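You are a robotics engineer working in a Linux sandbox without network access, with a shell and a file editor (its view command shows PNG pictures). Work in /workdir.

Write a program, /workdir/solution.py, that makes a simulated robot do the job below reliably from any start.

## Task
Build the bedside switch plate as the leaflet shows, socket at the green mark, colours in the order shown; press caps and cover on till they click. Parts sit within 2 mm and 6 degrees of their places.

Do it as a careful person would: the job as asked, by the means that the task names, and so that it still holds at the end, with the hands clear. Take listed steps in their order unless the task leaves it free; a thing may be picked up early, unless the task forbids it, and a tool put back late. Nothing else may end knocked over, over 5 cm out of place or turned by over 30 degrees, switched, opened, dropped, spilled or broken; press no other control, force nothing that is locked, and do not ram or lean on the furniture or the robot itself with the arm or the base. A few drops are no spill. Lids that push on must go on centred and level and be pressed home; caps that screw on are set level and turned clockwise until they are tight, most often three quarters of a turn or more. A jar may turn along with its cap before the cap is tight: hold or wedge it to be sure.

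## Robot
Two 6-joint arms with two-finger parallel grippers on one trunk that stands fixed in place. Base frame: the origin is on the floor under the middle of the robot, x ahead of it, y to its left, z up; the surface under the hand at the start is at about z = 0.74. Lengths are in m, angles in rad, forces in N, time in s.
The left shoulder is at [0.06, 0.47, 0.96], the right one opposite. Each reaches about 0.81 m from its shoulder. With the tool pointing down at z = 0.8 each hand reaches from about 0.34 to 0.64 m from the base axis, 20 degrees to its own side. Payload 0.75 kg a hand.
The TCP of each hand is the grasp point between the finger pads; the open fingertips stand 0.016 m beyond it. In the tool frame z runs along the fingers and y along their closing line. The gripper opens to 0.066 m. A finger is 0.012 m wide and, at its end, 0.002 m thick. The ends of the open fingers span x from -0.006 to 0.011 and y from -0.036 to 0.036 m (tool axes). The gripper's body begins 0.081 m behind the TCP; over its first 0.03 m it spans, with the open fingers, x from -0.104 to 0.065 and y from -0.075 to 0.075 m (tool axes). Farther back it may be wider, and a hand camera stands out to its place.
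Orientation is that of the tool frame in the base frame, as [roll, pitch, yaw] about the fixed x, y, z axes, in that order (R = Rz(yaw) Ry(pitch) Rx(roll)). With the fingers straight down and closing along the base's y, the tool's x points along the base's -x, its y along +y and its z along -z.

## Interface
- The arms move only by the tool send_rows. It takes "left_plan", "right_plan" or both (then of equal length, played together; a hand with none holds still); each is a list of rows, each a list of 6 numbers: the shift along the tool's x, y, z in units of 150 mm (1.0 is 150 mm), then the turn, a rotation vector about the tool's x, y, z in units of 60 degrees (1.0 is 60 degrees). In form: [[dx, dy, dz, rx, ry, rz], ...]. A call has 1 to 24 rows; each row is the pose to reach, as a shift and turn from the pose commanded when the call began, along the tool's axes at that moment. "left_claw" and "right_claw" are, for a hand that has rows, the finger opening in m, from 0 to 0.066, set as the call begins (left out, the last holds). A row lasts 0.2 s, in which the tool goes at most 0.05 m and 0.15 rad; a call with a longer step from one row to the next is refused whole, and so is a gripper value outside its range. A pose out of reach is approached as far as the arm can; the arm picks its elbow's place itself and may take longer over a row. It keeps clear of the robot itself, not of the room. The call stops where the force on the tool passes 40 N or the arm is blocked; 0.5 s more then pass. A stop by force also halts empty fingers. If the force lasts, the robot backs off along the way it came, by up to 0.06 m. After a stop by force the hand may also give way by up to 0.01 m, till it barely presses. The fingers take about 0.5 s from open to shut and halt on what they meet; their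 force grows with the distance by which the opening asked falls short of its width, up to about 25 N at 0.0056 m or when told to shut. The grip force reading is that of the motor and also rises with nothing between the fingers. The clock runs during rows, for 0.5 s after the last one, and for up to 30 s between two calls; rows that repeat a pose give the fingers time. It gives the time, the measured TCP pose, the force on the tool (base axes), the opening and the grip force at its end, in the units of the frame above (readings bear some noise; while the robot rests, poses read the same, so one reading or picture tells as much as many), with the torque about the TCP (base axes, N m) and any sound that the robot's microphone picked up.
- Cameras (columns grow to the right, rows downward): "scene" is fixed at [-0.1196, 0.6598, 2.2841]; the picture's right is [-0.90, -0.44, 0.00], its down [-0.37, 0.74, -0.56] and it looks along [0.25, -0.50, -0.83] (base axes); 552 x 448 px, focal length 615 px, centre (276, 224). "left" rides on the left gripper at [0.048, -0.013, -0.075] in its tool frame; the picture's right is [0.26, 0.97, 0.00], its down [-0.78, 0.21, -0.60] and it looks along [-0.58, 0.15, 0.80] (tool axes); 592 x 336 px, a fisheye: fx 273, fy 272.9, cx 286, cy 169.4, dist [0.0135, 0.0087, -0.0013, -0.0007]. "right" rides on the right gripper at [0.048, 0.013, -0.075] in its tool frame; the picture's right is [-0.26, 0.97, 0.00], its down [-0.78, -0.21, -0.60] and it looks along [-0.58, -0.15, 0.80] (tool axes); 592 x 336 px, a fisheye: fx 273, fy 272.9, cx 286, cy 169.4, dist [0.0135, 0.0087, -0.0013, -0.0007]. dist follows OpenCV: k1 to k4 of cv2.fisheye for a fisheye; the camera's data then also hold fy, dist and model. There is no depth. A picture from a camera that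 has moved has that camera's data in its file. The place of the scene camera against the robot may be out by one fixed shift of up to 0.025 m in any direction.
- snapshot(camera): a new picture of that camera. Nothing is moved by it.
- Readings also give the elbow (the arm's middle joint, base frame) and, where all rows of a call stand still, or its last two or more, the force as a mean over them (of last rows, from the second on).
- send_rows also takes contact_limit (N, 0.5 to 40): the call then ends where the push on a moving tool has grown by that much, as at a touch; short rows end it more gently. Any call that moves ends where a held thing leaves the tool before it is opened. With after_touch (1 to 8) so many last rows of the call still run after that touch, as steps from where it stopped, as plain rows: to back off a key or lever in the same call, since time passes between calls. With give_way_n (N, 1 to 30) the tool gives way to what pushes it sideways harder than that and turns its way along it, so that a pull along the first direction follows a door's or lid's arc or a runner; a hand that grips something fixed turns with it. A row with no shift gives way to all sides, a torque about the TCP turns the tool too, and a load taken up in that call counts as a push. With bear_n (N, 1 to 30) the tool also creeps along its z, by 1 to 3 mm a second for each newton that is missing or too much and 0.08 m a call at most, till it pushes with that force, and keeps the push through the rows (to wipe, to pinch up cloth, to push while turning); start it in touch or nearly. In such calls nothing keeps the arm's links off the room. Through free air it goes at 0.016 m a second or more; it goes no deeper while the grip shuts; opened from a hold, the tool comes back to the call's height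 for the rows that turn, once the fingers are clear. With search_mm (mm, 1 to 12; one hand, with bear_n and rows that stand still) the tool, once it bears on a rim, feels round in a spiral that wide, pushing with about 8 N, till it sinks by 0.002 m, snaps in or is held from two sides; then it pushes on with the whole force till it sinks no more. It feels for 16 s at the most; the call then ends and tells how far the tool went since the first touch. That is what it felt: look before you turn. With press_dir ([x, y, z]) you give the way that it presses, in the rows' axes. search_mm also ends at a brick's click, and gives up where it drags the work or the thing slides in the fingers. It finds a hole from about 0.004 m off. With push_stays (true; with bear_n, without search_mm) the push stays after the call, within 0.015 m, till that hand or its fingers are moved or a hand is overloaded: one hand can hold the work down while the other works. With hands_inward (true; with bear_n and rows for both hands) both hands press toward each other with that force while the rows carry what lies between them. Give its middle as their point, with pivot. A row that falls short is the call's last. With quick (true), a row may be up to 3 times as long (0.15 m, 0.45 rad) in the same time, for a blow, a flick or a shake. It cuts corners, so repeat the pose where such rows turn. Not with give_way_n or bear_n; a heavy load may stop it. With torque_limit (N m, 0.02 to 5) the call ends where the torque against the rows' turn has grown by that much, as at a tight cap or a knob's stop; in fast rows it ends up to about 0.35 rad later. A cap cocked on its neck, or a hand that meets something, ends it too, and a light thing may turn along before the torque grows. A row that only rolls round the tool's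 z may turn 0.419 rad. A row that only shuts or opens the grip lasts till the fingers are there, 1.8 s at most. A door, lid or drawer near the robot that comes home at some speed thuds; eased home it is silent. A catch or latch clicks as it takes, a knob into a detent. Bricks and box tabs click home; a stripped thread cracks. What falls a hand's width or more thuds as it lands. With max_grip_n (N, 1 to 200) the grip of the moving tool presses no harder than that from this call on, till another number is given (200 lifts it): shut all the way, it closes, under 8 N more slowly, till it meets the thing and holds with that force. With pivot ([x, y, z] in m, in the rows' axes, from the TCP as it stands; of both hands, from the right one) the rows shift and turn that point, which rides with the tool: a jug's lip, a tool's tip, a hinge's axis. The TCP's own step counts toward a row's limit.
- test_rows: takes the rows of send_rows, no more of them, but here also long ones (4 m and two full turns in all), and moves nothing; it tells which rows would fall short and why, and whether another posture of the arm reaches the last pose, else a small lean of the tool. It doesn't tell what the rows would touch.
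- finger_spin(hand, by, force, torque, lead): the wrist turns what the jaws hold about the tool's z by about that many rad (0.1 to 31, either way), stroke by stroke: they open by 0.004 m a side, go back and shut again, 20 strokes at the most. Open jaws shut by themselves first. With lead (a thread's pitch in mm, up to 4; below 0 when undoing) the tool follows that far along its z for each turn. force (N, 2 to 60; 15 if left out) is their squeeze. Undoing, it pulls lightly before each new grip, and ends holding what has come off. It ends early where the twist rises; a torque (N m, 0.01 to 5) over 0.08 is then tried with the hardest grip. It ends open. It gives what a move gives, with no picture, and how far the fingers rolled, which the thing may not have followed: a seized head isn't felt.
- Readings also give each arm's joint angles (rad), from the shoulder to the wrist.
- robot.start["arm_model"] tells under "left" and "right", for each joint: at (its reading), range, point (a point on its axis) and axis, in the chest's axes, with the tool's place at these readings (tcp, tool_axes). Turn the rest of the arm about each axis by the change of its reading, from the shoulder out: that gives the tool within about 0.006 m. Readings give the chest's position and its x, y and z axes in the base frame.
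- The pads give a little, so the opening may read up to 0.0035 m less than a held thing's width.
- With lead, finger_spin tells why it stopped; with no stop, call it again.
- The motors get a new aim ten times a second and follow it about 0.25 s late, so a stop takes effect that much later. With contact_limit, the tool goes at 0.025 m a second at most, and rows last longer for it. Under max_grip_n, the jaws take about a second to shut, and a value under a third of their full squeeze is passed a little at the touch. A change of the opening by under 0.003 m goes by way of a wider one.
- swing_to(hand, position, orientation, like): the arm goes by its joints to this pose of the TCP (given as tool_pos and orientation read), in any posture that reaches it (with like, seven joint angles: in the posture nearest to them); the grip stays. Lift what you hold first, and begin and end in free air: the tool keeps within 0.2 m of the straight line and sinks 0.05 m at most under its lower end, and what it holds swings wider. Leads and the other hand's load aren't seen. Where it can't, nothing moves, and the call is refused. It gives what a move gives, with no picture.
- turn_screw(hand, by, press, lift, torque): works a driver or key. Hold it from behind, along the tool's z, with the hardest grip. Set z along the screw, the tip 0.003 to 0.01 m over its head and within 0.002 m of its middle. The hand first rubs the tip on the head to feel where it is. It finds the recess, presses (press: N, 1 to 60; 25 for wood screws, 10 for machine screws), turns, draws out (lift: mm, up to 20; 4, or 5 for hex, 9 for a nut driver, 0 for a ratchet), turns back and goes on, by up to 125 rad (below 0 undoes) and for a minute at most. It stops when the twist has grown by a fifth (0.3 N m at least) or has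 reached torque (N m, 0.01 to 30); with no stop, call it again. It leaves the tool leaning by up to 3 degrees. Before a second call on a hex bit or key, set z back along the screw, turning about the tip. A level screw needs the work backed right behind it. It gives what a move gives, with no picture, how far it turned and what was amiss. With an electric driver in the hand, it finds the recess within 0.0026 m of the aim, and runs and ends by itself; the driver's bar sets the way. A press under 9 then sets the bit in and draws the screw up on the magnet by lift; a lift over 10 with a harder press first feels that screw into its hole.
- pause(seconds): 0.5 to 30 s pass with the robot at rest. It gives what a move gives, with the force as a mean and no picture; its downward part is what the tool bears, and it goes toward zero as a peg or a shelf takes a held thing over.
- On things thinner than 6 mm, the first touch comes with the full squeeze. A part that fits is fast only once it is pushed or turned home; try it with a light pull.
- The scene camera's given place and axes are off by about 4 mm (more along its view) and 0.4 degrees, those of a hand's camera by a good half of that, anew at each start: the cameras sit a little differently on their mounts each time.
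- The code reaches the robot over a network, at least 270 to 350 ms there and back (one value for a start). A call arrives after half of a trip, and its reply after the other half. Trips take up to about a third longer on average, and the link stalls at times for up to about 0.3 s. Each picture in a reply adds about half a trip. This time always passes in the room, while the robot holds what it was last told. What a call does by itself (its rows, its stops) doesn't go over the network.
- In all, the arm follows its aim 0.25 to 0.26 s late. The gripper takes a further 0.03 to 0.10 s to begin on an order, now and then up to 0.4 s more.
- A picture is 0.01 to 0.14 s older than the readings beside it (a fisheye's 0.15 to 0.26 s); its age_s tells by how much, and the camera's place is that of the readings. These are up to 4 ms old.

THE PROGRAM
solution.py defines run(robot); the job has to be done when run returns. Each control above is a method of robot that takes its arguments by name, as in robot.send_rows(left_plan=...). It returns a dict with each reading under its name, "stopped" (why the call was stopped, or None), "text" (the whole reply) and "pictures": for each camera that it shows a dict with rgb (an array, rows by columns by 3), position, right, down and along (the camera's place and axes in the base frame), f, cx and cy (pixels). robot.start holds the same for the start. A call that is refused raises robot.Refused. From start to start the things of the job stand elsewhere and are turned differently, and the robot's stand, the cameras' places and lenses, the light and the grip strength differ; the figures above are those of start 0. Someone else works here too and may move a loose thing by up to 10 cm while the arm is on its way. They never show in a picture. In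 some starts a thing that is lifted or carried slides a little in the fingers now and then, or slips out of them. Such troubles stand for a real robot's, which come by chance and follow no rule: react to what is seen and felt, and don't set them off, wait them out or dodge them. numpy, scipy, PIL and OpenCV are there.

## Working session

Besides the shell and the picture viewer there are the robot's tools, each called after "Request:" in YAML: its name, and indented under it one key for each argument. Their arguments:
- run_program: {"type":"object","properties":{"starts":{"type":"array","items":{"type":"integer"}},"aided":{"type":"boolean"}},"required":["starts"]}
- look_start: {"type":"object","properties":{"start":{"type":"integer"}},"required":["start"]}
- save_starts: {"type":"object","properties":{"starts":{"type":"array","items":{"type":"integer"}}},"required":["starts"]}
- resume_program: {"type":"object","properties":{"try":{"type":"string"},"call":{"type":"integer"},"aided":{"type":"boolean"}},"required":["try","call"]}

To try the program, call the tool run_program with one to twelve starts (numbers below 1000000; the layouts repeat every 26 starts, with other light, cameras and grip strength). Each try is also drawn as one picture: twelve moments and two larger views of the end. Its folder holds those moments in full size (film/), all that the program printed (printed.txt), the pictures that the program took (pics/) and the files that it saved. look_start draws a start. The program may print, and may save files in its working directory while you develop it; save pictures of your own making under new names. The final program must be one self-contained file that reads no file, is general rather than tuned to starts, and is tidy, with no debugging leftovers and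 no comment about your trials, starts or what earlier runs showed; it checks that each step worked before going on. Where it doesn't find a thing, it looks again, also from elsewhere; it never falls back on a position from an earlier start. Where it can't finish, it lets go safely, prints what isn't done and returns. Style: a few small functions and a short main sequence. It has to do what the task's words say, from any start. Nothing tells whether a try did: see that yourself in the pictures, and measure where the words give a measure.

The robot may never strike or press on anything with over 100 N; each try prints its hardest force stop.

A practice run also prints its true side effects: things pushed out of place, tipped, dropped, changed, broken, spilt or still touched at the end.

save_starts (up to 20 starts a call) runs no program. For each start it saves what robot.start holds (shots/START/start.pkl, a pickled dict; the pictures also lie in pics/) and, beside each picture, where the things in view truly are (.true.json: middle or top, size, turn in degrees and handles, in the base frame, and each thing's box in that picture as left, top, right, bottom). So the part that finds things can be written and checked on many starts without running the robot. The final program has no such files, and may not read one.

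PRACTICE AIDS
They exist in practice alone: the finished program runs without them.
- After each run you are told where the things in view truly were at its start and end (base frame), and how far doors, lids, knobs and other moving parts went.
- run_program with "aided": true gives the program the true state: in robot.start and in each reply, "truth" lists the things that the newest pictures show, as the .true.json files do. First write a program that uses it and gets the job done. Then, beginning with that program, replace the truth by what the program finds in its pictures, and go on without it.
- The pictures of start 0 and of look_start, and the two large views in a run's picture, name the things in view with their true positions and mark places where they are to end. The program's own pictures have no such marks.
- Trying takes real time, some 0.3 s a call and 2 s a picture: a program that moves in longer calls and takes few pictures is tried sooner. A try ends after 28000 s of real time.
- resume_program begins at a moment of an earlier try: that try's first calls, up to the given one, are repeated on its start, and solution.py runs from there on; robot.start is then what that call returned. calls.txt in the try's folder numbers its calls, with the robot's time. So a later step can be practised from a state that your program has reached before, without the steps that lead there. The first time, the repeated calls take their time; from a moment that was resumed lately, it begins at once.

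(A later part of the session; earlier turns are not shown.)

```bash
cd /workdir; ls dev; wc -l dev/p*.py; cat dev/build.sh; cat dev/p4_arm.py
```

```text
_r.py
build.sh
bundle.py
data.py
dbg.py
e1.py
e2.py
e3.py
e4.py
e5.py
ed.py
hooks.py
kin.py
lib0.py
m1.py
m2.py
m3.py
m4.py
m5.py
mkres.py
p1_base.py
p2_shapes.py
p3_view.py
p4_arm.py
p5_find.py
p6_job.py
rec.py
replay.py
vis0.py
  100 dev/p1_base.py
  204 dev/p2_shapes.py
  181 dev/p3_view.py
  226 dev/p4_arm.py
  107 dev/p5_find.py
  531 dev/p6_job.py
 1349 total
#!/bin/bash
# build.sh final | build.sh NAME (dev main dev/NAME.py)
cd /workdir
cat dev/p[1-9]_*.py > tmp/all.py
if [ "$1" = final ]; then cp tmp/all.py solution.py; else cat tmp/all.py dev/rec.py dev/hooks.py dev/$1.py > solution.py; echo "run=recorded(run)" >> solution.py; fi
python3 -m py_compile solution.py && wc -l solution.py

# ---------------------------------------------------------------- the arms

JOINTS = [0, 1, 3, 4, 5, 6]                      # the third reading is no joint
STRETCHED = 0.35                                 # the elbow is never straighter than this
INWARD = 1.35                                    # swung in farther, the upper arm meets the trunk
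TIPS = shift(2.7, 0, 16.6)                       # between the fingertips, from the TCP
LEAD = np.array([[-2.5, -46, -12, -3, -4, -4],   # how far a joint's aim has to be ahead of it,
                 [2.5, -5, 0, 3, 4, 4]]) / 1000  # as its angle falls and as it grows


def grip(x, y, z, yaw=0.0, lean=0.0):
    """The tool's pose with its fingertips at a point (mm), coming from above."""
    return shift(x, y, z) @ spin(yaw) @ pose(turn=(np.pi, 0, 0)) @ pose(turn=(0, -lean, 0)) @ inv(TIPS)


def hand_points(opening):
    """Points on the outside of the hand, in tool axes: fingers, rail, cameras and wrist."""
    reach = opening / 2
    rims = [(-2, 7.5, reach + 3, 16), (-5, 9, reach + 7, 6), (-15, 15, reach + 18, -20), (-27, 27, reach + 40, -45),
            (-30, 30, 75, -81), (45, 65, 28, -62), (45, 65, 9, -62), (-104, -65, 25, -81), (-104, 45, 35, -130),
            (-40, 40, 40, -200)]
    return np.array([(x, y, z) for back, front, wide, z in rims
                     for x in np.linspace(back, front, 2 + int(front - back) // 30) for y in (-wide, wide)]) * MM


class Chain:
    """An arm's kinematics."""

    def __init__(self, model, chest):
        self.zero, self.limits, pivots, axes = (np.array(model[key])[JOINTS]
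                                                for key in ("at", "range", "point", "axis"))
        self.pivots, self.axes = pivots + chest, axes / norm(axes, axis=1, keepdims=True)
        self.home = placed(np.add(model["tcp"], chest), model["tool_axes"])

    def forward(self, joints):
        """The tool's pose and its Jacobian."""
        link, pivots, axes = np.eye(4), [], []
        turns = Rotation.from_rotvec(self.axes * (joints - self.zero)[:, None]).as_matrix()
        for pivot, axis, turn in zip(self.pivots, self.axes, turns):
            pivots.append(apply(link, pivot))
            axes.append(link[:3, :3] @ axis)
            link[:3, 3], link[:3, :3] = apply(link, pivot - turn @ pivot), link[:3, :3] @ turn
        tool = link @ self.home
        return tool, np.hstack([np.cross(axes, tool[:3, 3] - pivots), axes]).T

    def solve(self, target, joints):
        """Joint angles near the given ones for a pose, or None."""
        weights = np.repeat([1, 0.2], 3)
        for _ in range(30):
            tool, jacobian = self.forward(joints)
            miss, slope = gap(tool, target) * weights, jacobian.T * weights
            if norm(miss) < 2e-6:
                joints = (joints + np.pi) % (2 * np.pi) - np.pi
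                inside = np.abs(joints - self.limits.mean(1)) < np.ptp(self.limits, axis=1) / 2 - 0.005
                return joints if inside.all() else None
            joints = joints + np.linalg.solve(slope @ slope.T + 0.3 * (miss @ miss) * np.eye(6), slope @ miss)
            joints[[2, 4]] = np.maximum(joints[[2, 4]], (STRETCHED, 0.1))
        return None


class Arm:
    """An arm that makes up for its joints' friction and for the errors of its readings."""

    def __init__(self, robot, side):
        self.robot, self.side = robot, side
        self.chain = Chain(robot.start["arm_model"][side], robot.start["chest position"])
        self.error = np.zeros(9)                 # of the six joints and of the shoulder's place
        self.spread = np.diag([0.04, 0.015, 0.015, 0.04, 0.04, 0.03, 0.02, 0.01, 0.006]) ** 2
        self.lead = LEAD.copy()
        self.mounts, self.mount, self.aim = [], None, None
        self.load, self.held = None, None        # the part in hand, and its pose from the tool
        self.clicks = 0                          # things heard to snap in, less those heard to come loose
        self.read(robot.start)

    def listen(self, reply):
        heard = reply["text"].partition("heard:")[2]
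        self.clicks += heard.count("snap") - heard.count("pop")

    def read(self, reply):
        self.reply, self.opening = reply, reply[f"{self.side}_opening"]
        self.listen(reply)
        turn = Rotation.from_euler("xyz", reply[f"{self.side}_orientation"])
        self.reading = pose(reply[f"{self.side}_tool_pos"], turn.as_rotvec())
        coarse = np.array(reply[f"{self.side}_joint angles"])[JOINTS]
        exact = self.chain.solve(self.reading, coarse)
        self.joints = coarse if exact is None else exact

    @property
    def tool(self):
        return pose(self.error[6:]) @ self.chain.forward(self.joints + self.error[:6])[0]

    def joints_for(self, target, near=None):
        near = self.joints * (1, 1, 1, 0, 1, 0) if near is None else near
        joints = self.chain.solve(pose(-self.error[6:]) @ target, near + self.error[:6])
        return None if joints is None else joints - self.error[:6]

    def slack(self, *targets):
        """How far the joints keep from the ends of their ways at these poses; 0 out of reach."""
        least = np.inf
        for target in targets:
            joints = self.joints_for(target)
            if joints is None:
                return 0
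            to_limit = min(INWARD - joints[0], np.abs(self.chain.limits.T - joints).min())
            least = min(least, joints[2] - STRETCHED, 2 * joints[4] - 0.4, 5 * to_limit)
        return least

    def inward(self, place):
        """The level way from a pose to the shoulder."""
        return (self.chain.pivots[1] + self.error[6:] - place[:3, 3]) * (1, 1, 0)

    def drawn_in(self, target):
        """The pose, brought as far toward the shoulder and toward the plumb line as the arm needs."""
        nearer = (nudged(target, np.r_[share * self.inward(target), tilt * np.cross((0, 0, 1), target[:3, 2])])
                  for share, tilt in product(np.arange(0, 0.2, 0.01), (0, 0.08, 0.16, 0.3)))
        return next((at for at in nearer if self.slack(at) > 0.05), target)

    def route(self, start, end):
        """Poses on a straight line, turned so that the wrist's joints move evenly; none out of reach."""
        first, last = self.joints_for(start), self.joints_for(end)
        if first is None or last is None:
            return []
        count = int(max(norm(gap(start, end)[:3]) / 0.028, np.abs(last - first).max() / 0.11)) + 2
        way = []
        for joints, place in zip(np.linspace(first, last, count) + self.error[:6],
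                                 np.linspace(start[:3, 3], end[:3, 3], count) - self.error[6:]):
            for _ in range(5):
                tool, jacobian = self.chain.forward(joints)
                joints[:3] += np.linalg.solve(jacobian[:3, :3], place - tool[:3, 3]).clip(-0.3, 0.3)
                joints[2] = max(joints[2], STRETCHED + 0.03)
            way.append(pose(self.error[6:]) @ tool)
        return way

    def aim_for(self, joints, sense):
        """The pose to command for joints that move in the given senses; the shoulder's lag grows with the reach."""
        lead = self.lead.mean(0) + sense * (self.lead[1] - self.lead[0]) / 2
        lead[1] *= norm(self.chain.forward(joints)[0][:2, 3] - self.chain.pivots[1, :2]) / 0.5
        return self.chain.forward(joints + lead)[0]

    def anchor(self):
        """Make the commanded pose a known one, with the elbow bent upward; for free air only."""
        joints = self.joints + max(0, STRETCHED + 0.1 - self.joints[2]) * np.array([0, -0.5, 1, 0, -0.5, 0])
        aim = self.aim_for(joints, 0)
        self.read(self.robot.swing_to(
            hand=self.side, position=aim[:3, 3].tolist(), like=np.insert(joints, 2, 0).tolist(),
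            orientation=Rotation.from_matrix(aim[:3, :3]).as_euler("xyz").tolist()))
        self.aim = aim

    def send(self, aims, opening=None):
        """Command these poses in turn; raises Trouble where the robot stops short."""
        ways = zip([self.aim] + aims, aims)
        aims = [aim for start, end in ways for aim in between(start, end, 0.048, 0.145)]
        for first in range(0, len(aims), 24):
            batch = aims[first:first + 24]
            rows = [gap(np.eye(4), inv(self.aim) @ aim) / np.repeat([0.15, 60 * DEG], 3) for aim in batch]
            order = {f"{self.side}_plan": np.array(rows).tolist()}
            if opening is not None and not first:
                order[f"{self.side}_claw"] = opening
            self.read(self.robot.send_rows(**order))
            self.aim = batch[-1]
            if self.reply["stopped"] or "out of reach" in self.reply["text"]:
                self.aim = self.reading
                raise Trouble(f"the {self.side} arm stopped: {self.reply['stopped'] or 'out of reach'}")

    def fingers(self, millimetres):
        self.send([self.aim] * 3, millimetres * MM)

    def move(self, *targets, step=0.03, opening=None, free=True):
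        """Go straight through the poses, each joint led by what its friction takes."""
        joints, aims, sense = self.joints, [], np.zeros(6)
        ways = zip((self.tool,) + targets, targets)
        way = [at for start, end in ways for at in between(start, end, step, 4 * step)]
        last = gap(way[-1], ([self.tool] + way)[-2])
        if norm(last[:3]) > 0.006:
            way[-1:] = [nudged(way[-1], last * rest) for rest in (0.4, 0.1, 0)]
        for target in way:
            ahead = self.joints_for(target, joints)
            if ahead is None:
                raise Trouble(f"out of the {self.side} arm's reach")
            sense = np.clip(sense + (ahead - joints) / 0.001, -1, 1)
            joints = ahead
            aims.append(self.aim_for(joints, sense))
        self.send(aims + aims[-1:], None if opening is None else opening * MM)
        if free:
            self.lead += [sense == -1, sense == 1] * np.clip(0.15 * (joints - self.joints), -0.002, 0.002)

    def look(self, landmarks=(), blockers=()):
        """A new view; the landmarks in it correct the arm's idea of where it is."""
        reply = self.robot.snapshot(camera=self.side)
        picture = reply["pictures"][self.side]
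        self.listen(reply)
        told = inv(self.reading) @ placed(picture["position"], [picture[key] for key in ("right", "down", "along")])
        view = View(picture, told)
        if self.opening > 0.035 and len(self.mounts) < 12:
            fingers, match = view.fit(fingers_shape(self.opening), np.eye(4),
                                      doubt((1.2, 1.2, 3), 0.15, told), centre=told[:3, 3])
            if match > 0.6:
                self.mounts.append(gap(told, inv(fingers) @ told))
        self.mount = nudged(told, np.median(self.mounts or [np.zeros(6)], axis=0))
        view.camera = self.tool @ self.mount
        view.mask_fingers(self.tool, self.opening)
        if landmarks:
            self.calibrate(view, landmarks, blockers)
        return view

    def calibrate(self, view, landmarks, blockers=(), seen=None):
        """One step of a Kalman filter on the errors of the readings.

        With seen, the first landmark is taken to appear at that pose.
        """
        self.spread += np.diag(np.repeat([0.001, 0.002, 0.0004], 3)) ** 2
        effect = np.hstack([self.chain.forward(self.joints + self.error[:6])[1], np.eye(6, 3)])
        link, tool = self.spread @ effect.T, self.tool
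        if seen is None:
            twist, match, information = view.align(landmarks, tool[:3, 3], effect @ link, blockers)
            noise = 20 * inv(information + np.eye(6)) + doubt(0.3, 0.1)
        else:
            twist, match, noise = -gap(tool, landmarks[0][1] @ inv(seen) @ tool), 1, doubt(5, 1.5)
        if match > 0.45:
            self.error -= link @ np.linalg.solve(effect @ link, twist)
            self.spread -= link @ inv(effect @ link + noise) @ link.T
            self.spread = (self.spread + self.spread.T) / 2
            view.camera = self.tool @ self.mount
        return match
```

```bash
cd /workdir; cat dev/p6_job.py
```

```text
# ---------------------------------------------------------------- the job

WORK_HALF_WIDTH = 0.42   # the hands keep within this of the box, along the row
AWAY = -np.pi / 2        # the grip's yaw at which the hand's camera looks away from the robot
SLIDES = [((0.25, 0.2, 0.4), 0.2),   # how far a part may have moved in the fingers (mm, degrees)
          ((0.7, 0.3, 2.5), 0.3), ((2, 0.5, 3), (1, 5, 1))]
STANDING_HOLDS = np.r_[-165:181:15, -130, -50, 50, 130] * DEG, range(0, 80, 5)   # yaws, and leans in degrees
LYING_HOLDS = QUARTERS, [side * lean for side in (-1, 1) for lean in (35, 45, 55, 70, 88, 110, 135)]


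class Bench:
    """The two arms, the box and what is known of the parts."""

    def __init__(self, robot):
        self.left, self.right = Arm(robot, "left"), Arm(robot, "right")
        self.parts, self.box = leaflet(), None
        self.fixed = []                          # shapes and poses of what stands in the way
        self.busy = None                         # the arm that moved last
        self.troubles = Trouble, robot.Refused

    def clicks(self):
        return self.left.clicks + self.right.clicks

    def landmarks(self):
        frame = self.parts[0]
        return [(BOX, self.box)] + [(FRAME, frame.pose)] * frame.seated

    def things(self, but=None):
        return [(part.shape, part.pose) for part in self.parts if part.pose is not None and part is not but]

    def room(self, points, but=None):
        """How far the points keep from all things and from the work area's ends."""
        ends = WORK_HALF_WIDTH - np.abs(apply(inv(self.box), points)[..., 0]).max(-1)
        return clearance(points, self.things(but) + self.fixed), ends

    def can_be(self, part, frame):
        """Whether the part can be at this pose; only a fallen plate lies over other things."""
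        return part.may_lean or self.room(apply(raised(frame, 3), part.shape.core(0.7)), part)[0] > 0

    def look(self, arm):
        if arm.load:
            arm.load.pose = arm.tool @ arm.held
        frame = self.parts[0]
        return arm.look(self.landmarks(), self.things(but=frame if frame.seated else None))

    def detour(self, arm, target, points, height, depth):
        """A way with the hand's points above a height, and across no farther back than depth (mm)."""
        ends = [arm.drawn_in(raised(at, max(0, height - (apply(at, points)[:, 2].min() - TABLE_Z) / MM)))
                for at in (arm.tool, target)]
        beyond = [apply(inv(self.box), at[:3, 3])[1] - depth * MM for at in ends]
        corners = ends[:1] + [pose(-by * self.box[:3, 1]) @ at for at, by in zip(ends, beyond) if by > 0] + ends[1:]
        legs = [arm.route(start, end) for start, end in zip(corners, corners[1:])]
        return sum(legs, []) if all(legs) else []

    def travel(self, arm, target, opening=None):
        """Go to a pose over all that stands between, and round the leaflet."""
        self.busy, points, enough = arm, hand_points(max(opening or 0, arm.opening / MM)), 0.012
        if arm.load:
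            points = np.vstack([points, apply(arm.held, arm.load.shape.points)])
            enough += 0.2 * arm.load.shape.half.max()
        best, most = None, -np.inf
        for height, depth in product(range(45, 130, 7), (1000, 50, 0)):
            way = self.detour(arm, target, points, height, depth)
            swept = [apply(at, points) for a, b in zip(way, way[1:]) for at in between(a, b, 0.008, 0.1)]
            room = self.room(np.vstack(swept), arm.load)[0] if way else -np.inf
            if room > most + MM:
                best, most = way, room
            if most > enough:
                break
        if best is None:
            raise Trouble(f"the {arm.side} arm finds no way")
        arm.move(*best, target, opening=opening, step=0.03 if arm.load else 0.04)

    def park(self, arm):
        place = (-410, -240, 170) if arm is self.left else (210, -110, 120)
        target = self.box @ grip(*place, AWAY if arm is self.left else -0.5)
        if norm(gap(arm.tool, target)[:3]) > 0.03:
            self.travel(arm, target, 66)

    def make_way(self, arm, place):
        """Park the other arm if it is near a place that this one goes to."""
        other = self.left if arm is self.right else self.right
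        if other is self.left or norm(gap(other.tool, place)[:2]) < 0.4:
            self.park(other)


def calibrate(bench):
    """Find the box, which sets the frame for all else, and adjust both arms to it."""
    left, right = bench.left, bench.right
    left.anchor()
    right.anchor()
    left.move(grip(280, 180, 960, np.pi), step=0.04)
    seen, view = find_box(right, [grip(x, y, 970, np.pi) for x, y in ((432, -190), (400, -160), (480, -240), (380, -280))])
    level = about(right.tool[:3, 3] + (0, 0, 0.2), np.r_[0, 0, 0, np.cross(seen[:3, 2], (0, 0, 1))]) @ seen
    bench.box = pose((*level[:2, 3], TABLE_Z), (0, 0, yaw_of(level)))
    right.calibrate(view, bench.landmarks(), seen=seen)
    right.calibrate(view, bench.landmarks())
    views = [view]
    for station in (grip(-150, -110, 165, AWAY), grip(0, -60, 120, AWAY), grip(190, -100, 165, AWAY), grip(90, 0, 110)):
        right.move(right.drawn_in(bench.box @ station), step=0.04)
        views.append(bench.look(right))
    bench.fixed = [(BOX, bench.box), (TRUNK, np.eye(4))] + find_sheet(views, bench.box)
    bench.park(right)
    seen, view = find_box(left, [grip(x, y, 950, 150 * DEG, lean * DEG)
                                 for x, y, lean in ((395, -40, 20), (385, -70, 30), (440, -30, 30))])
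    left.calibrate(view, bench.landmarks(), seen=seen)
    left.calibrate(view, bench.landmarks())
    left.move(grip(400, 40, 860, 110 * DEG, 10 * DEG), step=0.04)
    bench.look(left)


def survey(bench, arm, parts, columns=(220, 310), rows=(-260, -180, -100, -20, 55)):
    """Look over an arm's side of the table and note where these parts stand."""
    side, views = -1 if arm is bench.left else 1, []
    for x, y in [(x, y) for row, y in enumerate(rows) for x in columns[::(-1) ** row]]:
        stations = [bench.box @ grip(side * x, y, 165, AWAY, lean * DEG) for lean in range(15 * (y > 0), 50, 5)]
        station = next((at for at in stations if arm.slack(at) > 0.15), None)
        if station is not None and min(bench.room(apply(station, hand_points(66)))) > 0.012:
            bench.make_way(arm, station)
            bench.travel(arm, station, 66)
            views.append(bench.look(arm))
    found = [(score + 0.1 * (part.shape.half[0] > 0.02) - 0.15 * times_near(at, part.mistaken), at, name)
             for name, part in {part.name: part for part in parts}.items() for score, at in sightings(views, part)]
    for _, at, name in sorted(found, key=lambda sighting: -sighting[0]):
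        part = next((part for part in parts if part.name == name and part.pose is None), None)
        if part and bench.can_be(part, at):
            part.pose = at
            if part.stand is None:
                part.stand = at
                bench.fixed += [(bar, at @ under) for bar, under in REST * part.plate]


def search(bench, part):
    """Look for a part round where it was lost, then on its own side of the table, then all over."""
    arms = (bench.right, bench.left) if part.clicks else (bench.left, bench.right)
    rounds = [(arm, grid) for grid in ((), ((110, 265), (-280, -215, -150, -85, -20, 45))) for arm in arms]
    if part.lost is not None:
        x, y, _ = apply(inv(bench.box), part.lost[:3, 3]) / MM
        rounds.insert(0, (bench.right, (min(x, 280) + np.array([-50, 50]), (y - 100, y - 40))))
    for arm, grid in rounds:
        survey(bench, arm, [part], *grid)
        if part.pose is not None:
            return
    raise Trouble("it is nowhere to be seen")


def askew(yaw):
    """How far closing fingers turn a part that they meet at this yaw."""
    return (yaw + np.pi / 4) % (np.pi / 2) - np.pi / 4


def hold_on(part, yaw, lean):
    """The tool's pose on a part, and the width between the fingers.

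    For the farthest reaches the fingers move toward a standing part's near end, and lean no more.
    """
    (x, y, _), size, (low, high) = part.pinch.mean(1), np.ptp(part.pinch[:2], axis=1), part.pinch[2]
    heading, share = np.array([np.cos(yaw), np.sin(yaw)]), 0
    if upright(part.pose):
        lean, share = min(lean, 52 * DEG), max(0, lean / DEG - 45) / 20
    short = share * (np.ptp(size * np.abs(heading)) / 2 - 2) - 7 * np.sin(lean)
    tool = shift(*short * heading) @ grip(x, y, low + 4.8 * abs(np.sin(lean)) + share * (high - low) / 4, yaw, lean)
    return tool, size[::-1] @ np.abs(heading)


def approach_points(width):
    """Points of the hand on its way to a grip of this width, in the axes of that grip."""
    return np.vstack([hand_points(width + 9), apply(shift(z=-20), hand_points(width + 9)), apply(shift(z=-55), hand_points(66))])


def best_hold(bench, part, arms, yaws, leans, goal, squeeze=np.inf):
    """The cost, arm, hold and width that take the part to a goal most upright and with most room.

    Holds that have been tried count as worse. Left out are those that lack more
    room than squeeze and those that would jam on two corners.
    """
    options, diagonal = [], norm(np.ptp(part.pinch[:2], axis=1))
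    for yaw, lean in product(yaws, np.array(leans) * DEG):
        hold, width = hold_on(part, yaw, lean)
        ends = part.pose @ hold, goal @ spin(-askew(yaw)) @ hold
        points = np.vstack([apply(ends[0], approach_points(width)), apply(ends[1], hand_points(width + 9))])
        things, sides = bench.room(points[points[:, 2] > TABLE_Z + 0.08 * part.plate], part)
        cost = abs(lean) + 4 * max(0, lean - 40 * DEG) + 0.1 * abs(yaw) + 2 * abs(np.sin(2 * yaw))
        cost += 60 * max(0, 0.008 - things) + 20 * max(0, -sides) + 0.4 * times_near(ends[0], part.tried)
        barred = sides < -0.035 or points[:, 2].min() < TABLE_Z - 0.008
        if width < 0.93 * diagonal and min(things, sides / 5) > -squeeze and not barred:
            options += [(cost, arm, hold, width, ends) for arm in arms]
    plans = []
    for cost, arm, hold, width, ends in sorted(options, key=lambda option: option[0]):
        if all(cost < plan[0] for plan in plans):
            steep = [at for at in ends if at[2, 2] < -0.7]
            slack = arm.slack(*ends, *(near for at in steep for near in (raised(at, 45), at @ shift(z=-55))))
            if slack > (0.08 if steep else 0.05):
                plans.append((cost + 1.5 * max(0, 0.5 - slack), arm, hold, width))
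    return min(plans, key=lambda plan: plan[0], default=None)


def locate(bench, arm, part, spread):
    """Refine a loose part's pose from close by, and make sure that it is that part."""
    def fit(at, wide):
        sag = doubt((0, 0, wide), (1, 1, 0)) * (1 - arm.tool[2, 2] ** 2) ** 2
        return view.fit(part.shape, at, part.doubt(at, wide, wide) + sag, bench.things(but=part), starts=150)

    def oddness(at):
        return 0.04 * abs(at[:2, 0] @ bench.box[:2, 1]) + 0.06 * (at[:2, 0] @ expected[:2, 0] < -0.3)

    view, expected = bench.look(arm), part.pose
    frame, match = fit(expected, spread)
    if spread > 2 and on_table(expected):
        fits = [fit(at, spread) for at in view.candidates(part.shape, pose((0, 0, expected[2, 3] - TABLE_Z)), 8)
                if norm(gap(at, expected)[:3]) < 2 * part.shape.half.max() and bench.can_be(part, at)]
        frame, _ = max(fits + [(frame, match)], key=lambda fit: fit[1] - norm(gap(expected, fit[0]) * (2, 2, 0, 0, 0, 0.1)))
        fits = [fit(frame @ spin(turn), 1.5) for turn in QUARTERS]
        frame, match = max(fits, key=lambda fit: fit[1] - oddness(fit[0]))
    part.pose = frame
    if match < 0.42 or likeness(view, part, frame, bench.things(but=part)) < 0.2:
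        part.lose(expected)
    if part.pose is None or not times_near(frame, [expected]):
        part.mistaken += (expected,)
        raise Trouble("it is not where it was seen")


def track(bench, arm):
    """See how the part lies in the hand now; tells whether it was seen there."""
    if arm.opening < 4 * MM:
        raise Trouble("it slipped out of the fingers")
    view, shape = bench.look(arm), arm.load.shape
    expected = arm.tool @ arm.held
    view.claim(bench.landmarks(), [(shape, expected)])
    fits = [view.fit(shape, expected, doubt(*slide, arm.tool), centre=(arm.tool @ TIPS)[:3, 3]) for slide in SLIDES]
    frame, match = max(fits, key=lambda fit: fit[1] - norm(gap(expected, fit[0]).reshape(2, 3), axis=1) @ (14, 1))
    if match > 0.35:
        arm.held = inv(arm.tool) @ frame
    return match > 0.35


def reach_for(bench, part, arm, hold, width):
    """Bring the open fingers round the part, looking at it twice on the way."""
    bench.make_way(arm, part.pose)
    bench.travel(arm, arm.drawn_in(part.pose @ hold @ shift(z=-55)), 66)
    part.tried += (part.pose @ hold,)
    roomy = not part.plate and bench.room(apply(part.pose @ hold, hand_points(width + 18)), part)[0] > 0.006
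    for back, spread in ((20, 5), (0, 1.5)):
        locate(bench, arm, part, spread)
        target = arm.drawn_in(part.pose @ hold @ shift(z=-back)) if back else part.pose @ hold
        arm.move(target, opening=min(66, width + (18 if roomy else 9)), step=0.012, free=back > 0)
        if gap(target, arm.tool)[2] > (11 if back else 7) * MM:
            raise Trouble("the hand is blocked")


def pick(bench, part, arm, hold, width):
    reach_for(bench, part, arm, hold, width)
    arm.fingers(0)
    turn = askew(yaw_of(hold))
    if not -7 < arm.opening / MM - hold_on(part, yaw_of(hold) - turn, 0)[1] < 1.5:
        raise Trouble("the fingers did not close on it")
    arm.load = part
    arm.held = nudged(inv(hold), gap(inv(hold), inv(arm.tool) @ part.pose) * (1, 0, 1, 0, 1, 0)) @ spin(turn)
    if on_table(part.pose):
        part.stand = part.pose
    arm.move(arm.drawn_in(raised(arm.tool, 12)), step=0.012)
    if not track(bench, arm):
        raise Trouble("it is not seen in the hand")


def let_go(arm):
    """Take the strain off the held part, open the fingers a little and rise."""
    arm.move(arm.tool, free=False)
    arm.load.pose, arm.load = arm.tool @ arm.held, None
    arm.fingers(min(66, arm.opening / MM + 9))
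    arm.move(*(arm.drawn_in(raised(arm.tool, 12) @ shift(z=-back)) for back in (0, 20)), step=0.012)


def set_down(bench, arm, spot):
    part = arm.load
    bench.travel(arm, arm.drawn_in(raised(spot @ inv(arm.held), 12)))
    track(bench, arm)
    down = arm.drawn_in(raised(spot @ inv(arm.held), -5))
    arm.move(raised(down, 12), down, step=0.004, free=False)
    let_go(arm)
    part.pose = raised(down @ arm.held, 5)


def free_spot(bench, part, hold, width, lie, arm, reach, lanes):
    """A pose near the part with room for it and the hand, within an arm's reach and off the lanes."""
    x, y = np.meshgrid(np.arange(-340, 340, 8), np.arange(-190, 120, 8))
    spots, lie = apply(bench.box, np.c_[x.ravel(), y.ravel(), np.zeros(x.size)] * MM), spin(yaw_of(bench.box)) @ lie
    footprint = spots[:, None] + apply(lie, part.shape.points[::3]) * (1, 1, 0) - (0, 0, 0.02)
    hand = spots[:, None] + apply(lie @ hold, hand_points(width))
    room = np.min([bench.room(footprint, part)[0], bench.room(hand, part)[0], clearance(footprint, lanes)], axis=0)
    stretch = norm((spots - arm.chain.pivots[1])[:, :2], axis=1)
    cost = norm(spots - part.pose[:3, 3], axis=1) + 20 * (0.022 - room).clip(0) + 20 * (stretch - reach).clip(0)
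    return pose(spots[cost.argmin()]) @ lie


def stopovers(bench, part, aside):
    """How a part may be put down next: the detour's cost, its pose from the spot, and an arm with its reach.

    A standing part goes toward the right hand. A fallen one is stood up, or
    else laid down with its top toward the robot.
    """
    left, right = bench.left, bench.right
    if upright(part.pose):
        zones = [(0, right, 0.47), (0.2, left, 0.5)] if aside else [(0, right, 0.555)]
        zones += [(1, left, 0.58), (1.3, left, 0.65), (1.6, right, 0.65)]
        return [(detour, np.eye(4), arm, reach) for detour, arm, reach in zones]
    lies = [spin(eighths * np.pi / 4) @ rest for rest in part.rests() for eighths in range(8)]
    return [(0 if upright(lie) else 1.5, lie, arm, 0.55) for lie in lies for arm in (left, right)
            if upright(lie) or lie[1, 2] < -0.5]


def plan_shift(bench, part, lanes=()):
    """The spot, arm, hold and width for a part's next move on the table; nothing if no hold reaches it."""
    yaws, leans = STANDING_HOLDS if upright(part.pose) else LYING_HOLDS
    options = []
    for detour, *goal in stopovers(bench, part, bool(lanes)):
        plan = 0, None, *hold_on(part, 0, 0)
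        for _ in range(2):
            if plan and all(detour < option[0] for option in options):
                spot = free_spot(bench, part, *plan[2:], *goal, lanes)
                plan = best_hold(bench, part, (bench.left, bench.right), yaws, leans, spot)
                if plan:
                    options.append((plan[0] + detour + 3 * times_near(spot, [part.pose]), spot, *plan[1:]))
    return min(options, key=lambda option: option[0], default=())[1:]


def clear_lane(bench, part, hold, width):
    """Move aside the loose parts that stand in the hand's way to a hold; tells whether there were any."""
    points = apply(part.pose @ hold, approach_points(width))
    in_the_way = [other for other in bench.parts if not (other is part or other.pose is None or other.plate)
                  and on_table(other.pose) and clearance(points, [(other.shape, other.pose)]) < MM]
    for other in in_the_way:
        bring_near(bench, other, [(LANE, pose(part.pose[:3, 3]) @ spin(yaw_of(part.pose @ hold)))])
    return bool(in_the_way)


def bring_near(bench, part, lanes=()):
    """Move a part toward the right hand, or off the given lanes."""
    plan = plan_shift(bench, part, lanes)
    if plan and not lanes and clear_lane(bench, part, *plan[2:]):
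        plan = plan_shift(bench, part)
    if not plan:
        part.mistaken += (part.pose,)
        part.lose(part.pose)
        raise Trouble(f"no hand reaches the {part.name}")
    spot, arm, hold, width = plan
    pick(bench, part, arm, hold, width)
    set_down(bench, arm, spot)


def fetch(bench, part):
    """Get the part into the right hand."""
    if part.pose is None:
        search(bench, part)
    movable, mouth = not part.plate, bench.box @ part.seat @ part.entry
    for squeeze in (0.002, 0.01, np.inf):
        plan = best_hold(bench, part, [bench.right], [AWAY if part.shape is FRAME else 0],
                         range(-24, 13, 4) if movable else [0], mouth, squeeze if movable else np.inf)
        if plan:
            return pick(bench, part, *plan[1:])
        bring_near(bench, part)
    raise Trouble("the right hand does not reach it")


def insert(bench, part):
    """Lower the held part onto what it fits, trying again where it stands on a rim."""
    arm, seat, clicks = bench.right, bench.box @ part.seat, bench.clicks()
    bench.travel(arm, arm.drawn_in(raised(seat @ part.entry @ inv(arm.held), 30 if part.plate else 24)))
    track(bench, arm)
    for attempt in range(10):
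        aside = 0.4 * np.sqrt(max(0, attempt - 1))
        mouth = seat @ shift(aside * np.cos(2.4 * attempt), aside * np.sin(2.4 * attempt)) @ part.entry
        for height in (12, 4):
            arm.move(raised(mouth @ inv(arm.held), height), step=0.004)
            track(bench, arm)
        arm.move(raised(mouth @ inv(arm.held), -6.5), step=0.003, free=False)
        if bench.clicks() > clicks or gap(mouth, arm.tool @ arm.held)[2] < -2.9 * MM:
            if any(part.stroke):
                arm.move(shift(*seat[:3, :3] @ part.stroke) @ arm.tool, step=0.004, free=False)
            return
    raise Trouble("it does not go in")


def inspect(bench, part):
    """Look how a part that has been let go over its place lies; tells whether it is there."""
    arm, seat = bench.right, bench.box @ part.seat
    part.pose = seat
    station = grip(0, -45, 70, AWAY) if part.plate else grip(15, 0, part.shape.height / MM + 40, 0, 6 * DEG)
    bench.travel(arm, arm.drawn_in(seat @ station), 66)
    view = bench.look(arm)
    caps = [(other.shape, other.pose) for other in bench.parts if other.clicks and other.seated and part.plate]
    if caps:
        below = [(part.shape, raised(seat, -1))]
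        view.camera = inv(about(seat[:3, 3], view.align(caps, seat[:3, 3], doubt(1.5, 0.3), below)[0])) @ view.camera
        view.claim(caps, below)
    fits = [view.fit(part.shape, seat, doubt((3, 3, 1), (0.3, 0.2, 1), seat), caps)]
    fits += [view.fit(part.shape, seat @ pose(np.array([(4 + wide) * x, (3 + 2 * wide) * y, 8.5]) * MM, (-0.24 * y, 0.05 * x, 0)),
                      doubt((wide, wide, 2), (wide, 0.5 if part.plate else 3, 1), seat), caps)
             for x, y, wide in product((-1, 0, 1), (-1, 0, 1), (2, 3.5, 5))]
    part.pose, match = max(fits, key=lambda fit: fit[1] - 0.3 * part.dark * gleam(view, part.shape, fit[0], caps))
    return match > 0.5 and likeness(view, part, part.pose) > 0.2


def nudge(bench, cover, beyond=0.0):
    """Push the cover by its low edge to the middle, or so far beyond, for the opposite rail to drop off the caps."""
    arm, seat, half = bench.right, bench.box @ cover.seat, cover.shape.half
    lie = inv(seat) @ cover.pose
    low = lie[:2, 3] + lie[:2, 2] * half
    side = np.sign(low) * (np.abs(low) == np.abs(low).max())
    places = [side * (half / MM + out) for out in (20 + np.abs(lie[:2, 3]) / MM, np.array([6, 4.5]) - beyond)]
    ways = [[seat @ grip(x, y, 3, 0, lean * DEG) for x, y in places] for lean in range(0, 35, 5)]
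    start, end = max(ways, key=lambda way: min(0.3, arm.slack(*way)))
    bench.travel(arm, arm.drawn_in(raised(start, 35)), 0)
    bench.look(arm)
    arm.move(start, step=0.012)
    arm.move(end, step=0.003, free=False)
    arm.move(start, arm.drawn_in(raised(start, 35)), step=0.012)


def settle(bench, part):
    """Whether a part that has been let go lies in its place; the cover is helped there."""
    for attempt in range(7):
        if not inspect(bench, part):
            break
        if np.abs(apply(part.pose - bench.box @ part.seat, part.shape.points)).max() < 5.5 * MM:
            return True
        if part.shape is not COVER:
            break
        nudge(bench, part, 0.7 * attempt)
    part.lose(bench.box @ part.seat)
    return False


def press(bench, part, depth):
    """Press on a part with the fingertips, the cover on its rails; tells whether its top is at its height."""
    arm, opening = bench.right, 62 if part.plate else 14
    tops = [bench.box @ part.seat @ grip(0, 0, part.shape.height / MM, 0, lean * DEG) for lean in (0, 6, 12)]
    top = max(tops, key=lambda at: min(0.45, arm.slack(at)))
    bench.travel(arm, raised(top, 22), opening)
    arm.move(raised(top, -depth), step=0.004, free=False)
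    level = -1.5 < gap(top, arm.tool)[2] / MM < 5.5
    arm.move(raised(top, 24), step=0.012, opening=opening + 4)
    return level


def press_home(bench, part):
    """Press the part down, then harder, and what has come loose too, till a click has been heard for each."""
    clicking = [other for other in bench.parts if other.clicks and (other.seated or other is part)]
    before = bench.clicks()
    if not press(bench, part, 9):
        raise Trouble("it does not go down")
    if part.shape is COVER and bench.clicks() == before:
        nudge(bench, part)
    for depth, other in product((13, 17), reversed(clicking)):
        if bench.clicks() < len(clicking):
            press(bench, other, depth)
    if bench.clicks() < len(clicking):
        raise Trouble("it does not click")


def fit_part(bench, part):
    over_place = part.pose is None and part.lost is not None and norm(gap(part.lost, bench.box @ part.seat)[:2]) < 0.04
    if not (over_place and settle(bench, part)):
        fetch(bench, part)
        insert(bench, part)
        let_go(bench.right)
        if part.plate and not settle(bench, part):
            raise Trouble("it does not lie in its place")
    if part.shape is not FRAME:
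        press_home(bench, part)
    part.pose, part.seated = bench.box @ part.seat, True


def recover(bench):
    """Get the busy arm free and its hand empty; what it holds goes back where it stood, unless it is caught."""
    arm = bench.busy
    try:
        arm.fingers(0 if arm.load else min(66, arm.opening / MM + 9))
        if arm.load and arm.opening < 4 * MM:
            arm.load.lose(arm.tool @ arm.held)
            arm.load = None
        arm.move(arm.drawn_in(raised(arm.tool, 35 * (arm.tool[2, 3] < TABLE_Z + 0.13))), step=0.012, free=False)
        arm.anchor()
        if arm.load:
            set_down(bench, arm, arm.load.stand)
    finally:
        arm.load = None
        for part in bench.parts:
            if not (part.seated or part.pose is None or on_table(part.pose)):
                part.lose(part.pose)


def persist(bench, step, *arguments):
    """Do a step, starting it afresh a few times where it goes wrong."""
    for attempt in range(10):
        try:
            if attempt and bench.busy:
                recover(bench)
            return step(bench, *arguments)
        except bench.troubles as trouble:
            last = trouble
    raise last


def withdraw(bench):
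    """Empty the hands and take them away from the work."""
    if bench.busy.load:
        recover(bench)
    for arm in (bench.busy, bench.left, bench.right):
        bench.park(arm)
    bench.right.move(raised(bench.right.tool, 70))


def run(robot):
    bench = Bench(robot)
    try:
        persist(bench, calibrate)
        persist(bench, survey, bench.left, [part for part in bench.parts if not part.clicks])
        persist(bench, survey, bench.right, [part for part in bench.parts if part.clicks])
        for part in bench.parts:
            persist(bench, fit_part, part)
    except bench.troubles as trouble:
        print(f"Not fitted: {', '.join(part.name for part in bench.parts if not part.seated)} ({trouble}).")
    try:
        if bench.busy:
            persist(bench, withdraw)
    except bench.troubles as trouble:
        print(f"The hands are not clear ({trouble}).")
```

```bash
cd /workdir; head -30 runs/037_start243/calls.txt | cut -c1-260; echo; head -20 runs/037_start243/dev.txt | cut -c1-250; cat dev/rec.py | head -60
```

```text
1 1.2 s swing_to
2 2.3 s swing_to
3 5.6 s send_rows
4 7.2 s swing_to
5 8.4 s swing_to
6 11.6 s send_rows
7 13.2 s swing_to
8 14.3 s swing_to
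9 17.6 s send_rows
10 19.1 s swing_to
11 20.2 s swing_to
12 23.3 s send_rows
13 24.9 s swing_to
14 26.1 s swing_to
15 28.7 s send_rows
16 31.6 s send_rows
17 31.9 s snapshot
18 38.3 s send_rows
19 38.7 s snapshot
20 41.4 s send_rows
21 41.9 s snapshot
22 44.7 s send_rows
23 45.1 s snapshot
24 50.6 s send_rows
25 51.0 s snapshot
26 64.8 s send_rows
27 67.7 s send_rows
28 68.1 s snapshot
29 75.1 s send_rows
30 75.5 s snapshot

   3 TEXT ['stopped in row 9 (left hand): the arm was blocked; the commanded pose is now the measured one']
   3 TROUBLE the left arm stopped: stopped in row 9 (left hand): the arm was blocked; the commanded pose is now the measured one
   6 TEXT ['stopped in row 9 (left hand): the arm was blocked; the commanded pose is now the measured one']
   6 TROUBLE the left arm stopped: stopped in row 9 (left hand): the arm was blocked; the commanded pose is now the measured one
   9 TEXT ['stopped in row 9 (left hand): the arm was blocked; the commanded pose is now the measured one']
   9 TROUBLE the left arm stopped: stopped in row 9 (left hand): the arm was blocked; the commanded pose is now the measured one
  12 TEXT ['stopped in row 8 (left hand): the arm was blocked; the commanded pose is now the measured one']
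  12 TROUBLE the left arm stopped: stopped in row 8 (left hand): the arm was blocked; the commanded pose is now the measured one
  15 move l [282.7 180.0 976.6] miss [0.7 -0.8 -0.5 0.0 0.2 -0.3] F [9 -12 1] o66.0
  16 move r [434.7 -190.0 986.6] miss [-0.4 -0.3 0.2 -0.1 0.1 -0.3] F [-13 -10 -5] o66.0
  17 cal right 1.00 [-2.7 6.8 5.3 1.9 0.8 0.0] [2 -5 -3 35 -1 -2 1 0 2]
  17 cal right 0.82 [-0.0 0.0 -0.2 -0.0 -0.0 -0.0] [2 -5 -3 35 -1 -2 1 0 2]
  18 move r [374.3 -34.4 921.6] miss [0.2 -1.3 -0.2 -0.3 0.1 -0.0] F [-8 -10 0] o66.0
  19 cal right 0.80 [-1.9 3.2 -1.7 0.0 -0.7 -0.1] [-5 1 -8 25 -11 -5 -7 4 2]
  20 move r [425.2 -184.1 876.6] miss [-0.3 0.2 -0.2 0.1 0.0 0.1] F [12 11 -3] o66.0
  21 cal right 0.86 [-0.6 -2.0 -0.1 0.1 0.1 -0.0] [-12 5 -5 27 -17 -13 -9 5 5]
  22 move r [386.3 -374.4 921.6] miss [-0.0 -0.3 -0.7 -0.1 -0.0 0.2] F [13 5 -2] o66.0
  23 cal right 0.93 [0.8 -1.0 -0.5 -0.1 -0.0 0.1] [-8 6 -6 24 -16 -10 -8 3 4]
  24 move r [483.0 -271.1 866.6] miss [0.1 0.1 0.6 0.1 -0.0 -0.2] F [-7 -3 2] o66.0
  25 cal right 0.85 [2.7 -0.3 -0.8 0.3 -0.2 -0.2] [-10 -1 -5 28 -16 -10 -6 3 0]

# ---- dev only: recorder
import pickle, traceback, time, os
U=np.r_[[1e3]*3,[57.3]*3]
def fmt(v,n=1): return '['+' '.join(f'{a:.{n}f}' for a in np.ravel(v))+']'
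LOGL=[]
def log(*a):
    LOGL.append(f'{len(REC.calls):4d} '+' '.join(str(x) for x in a))
class Rec:
    def __init__(s,robot):
        s.robot=robot; s.start=robot.start; s.Refused=robot.Refused; s.calls=[]
    def __getattr__(s,name):
        def call(**kw):
            r=getattr(s.robot,name)(**kw)
            d=dict(r); d['pictures']={c:{k:v for k,v in p.items() if k!='rgb'} for c,p in (r.get('pictures') or {}).items()}
            s.calls.append((name,kw,d))
            ex=[l for l in r['text'].split('\n') if l.strip() and not l.startswith(('left_','right_','chest','t:','stops so far','left joints allow','right joints allow'))]
            if name!='snapshot' and ex: log('TEXT',ex)
            return r
        return call
    def dump(s):
        pickle.dump((s.start,s.calls),open('log.pkl','wb')); open('dev.txt','w').write('\n'.join(LOGL)+'\n')
def recorded(main):
    def run(robot):
        global REC
        REC=Rec(robot)
        try: main(REC)
        except Exception as e: log(traceback.format_exc()); print('EXC',repr(e)[:150])
        if type(robot).__name__!='Offline': REC.dump()
    return run
def _wrap(cls,name,fn):
    orig=getattr(cls,name)
    setattr(cls,name,lambda s,*a,**k: fn(orig,s,*a,**k))
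def _cal(o,s,view,lm,*a,**k):
    t=s.tool; m=o(s,view,lm,*a,**k); log('cal',s.side,'%.2f'%m,fmt(gap(t,s.tool)*U),fmt(s.error*1e3,0)); return m
_wrap(Arm,'calibrate',_cal)
def _move(o,s,*t,**k):
    r=o(s,*t,**k); log('move',s.side[0],fmt(t[-1][:3,3]*1e3),'miss',fmt(gap(t[-1],s.tool)*U),'F',fmt(s.reply[s.side+'_contact_force'],0),'o%.1f'%(s.opening*1e3)); return r
_wrap(Arm,'move',_move)
VIEWS=[]
def _look(o,s,*a,**k):
    off=type(REC.robot).__name__=='Offline'
    if off: s.read(REC.robot.sync())
    v=o(s,*a,**k); v.n=REC.robot.i if off else len(REC.calls); v.side=s.side
    if off: VIEWS.append(v); del VIEWS[:-40]
    return v
_wrap(Arm,'look',_look)
def _align(o,s,things,centre,cov,blockers=(),*a,**k):
    r=o(s,things,centre,cov,blockers,*a,**k); M=about(centre,r[0])
    s.__dict__.setdefault('fits',[]).append(([(sh,M@f) for sh,f in things],list(blockers),s.camera,r[1],r[0])); del s.fits[:-3]; return r
_wrap(View,'align',_align)
```

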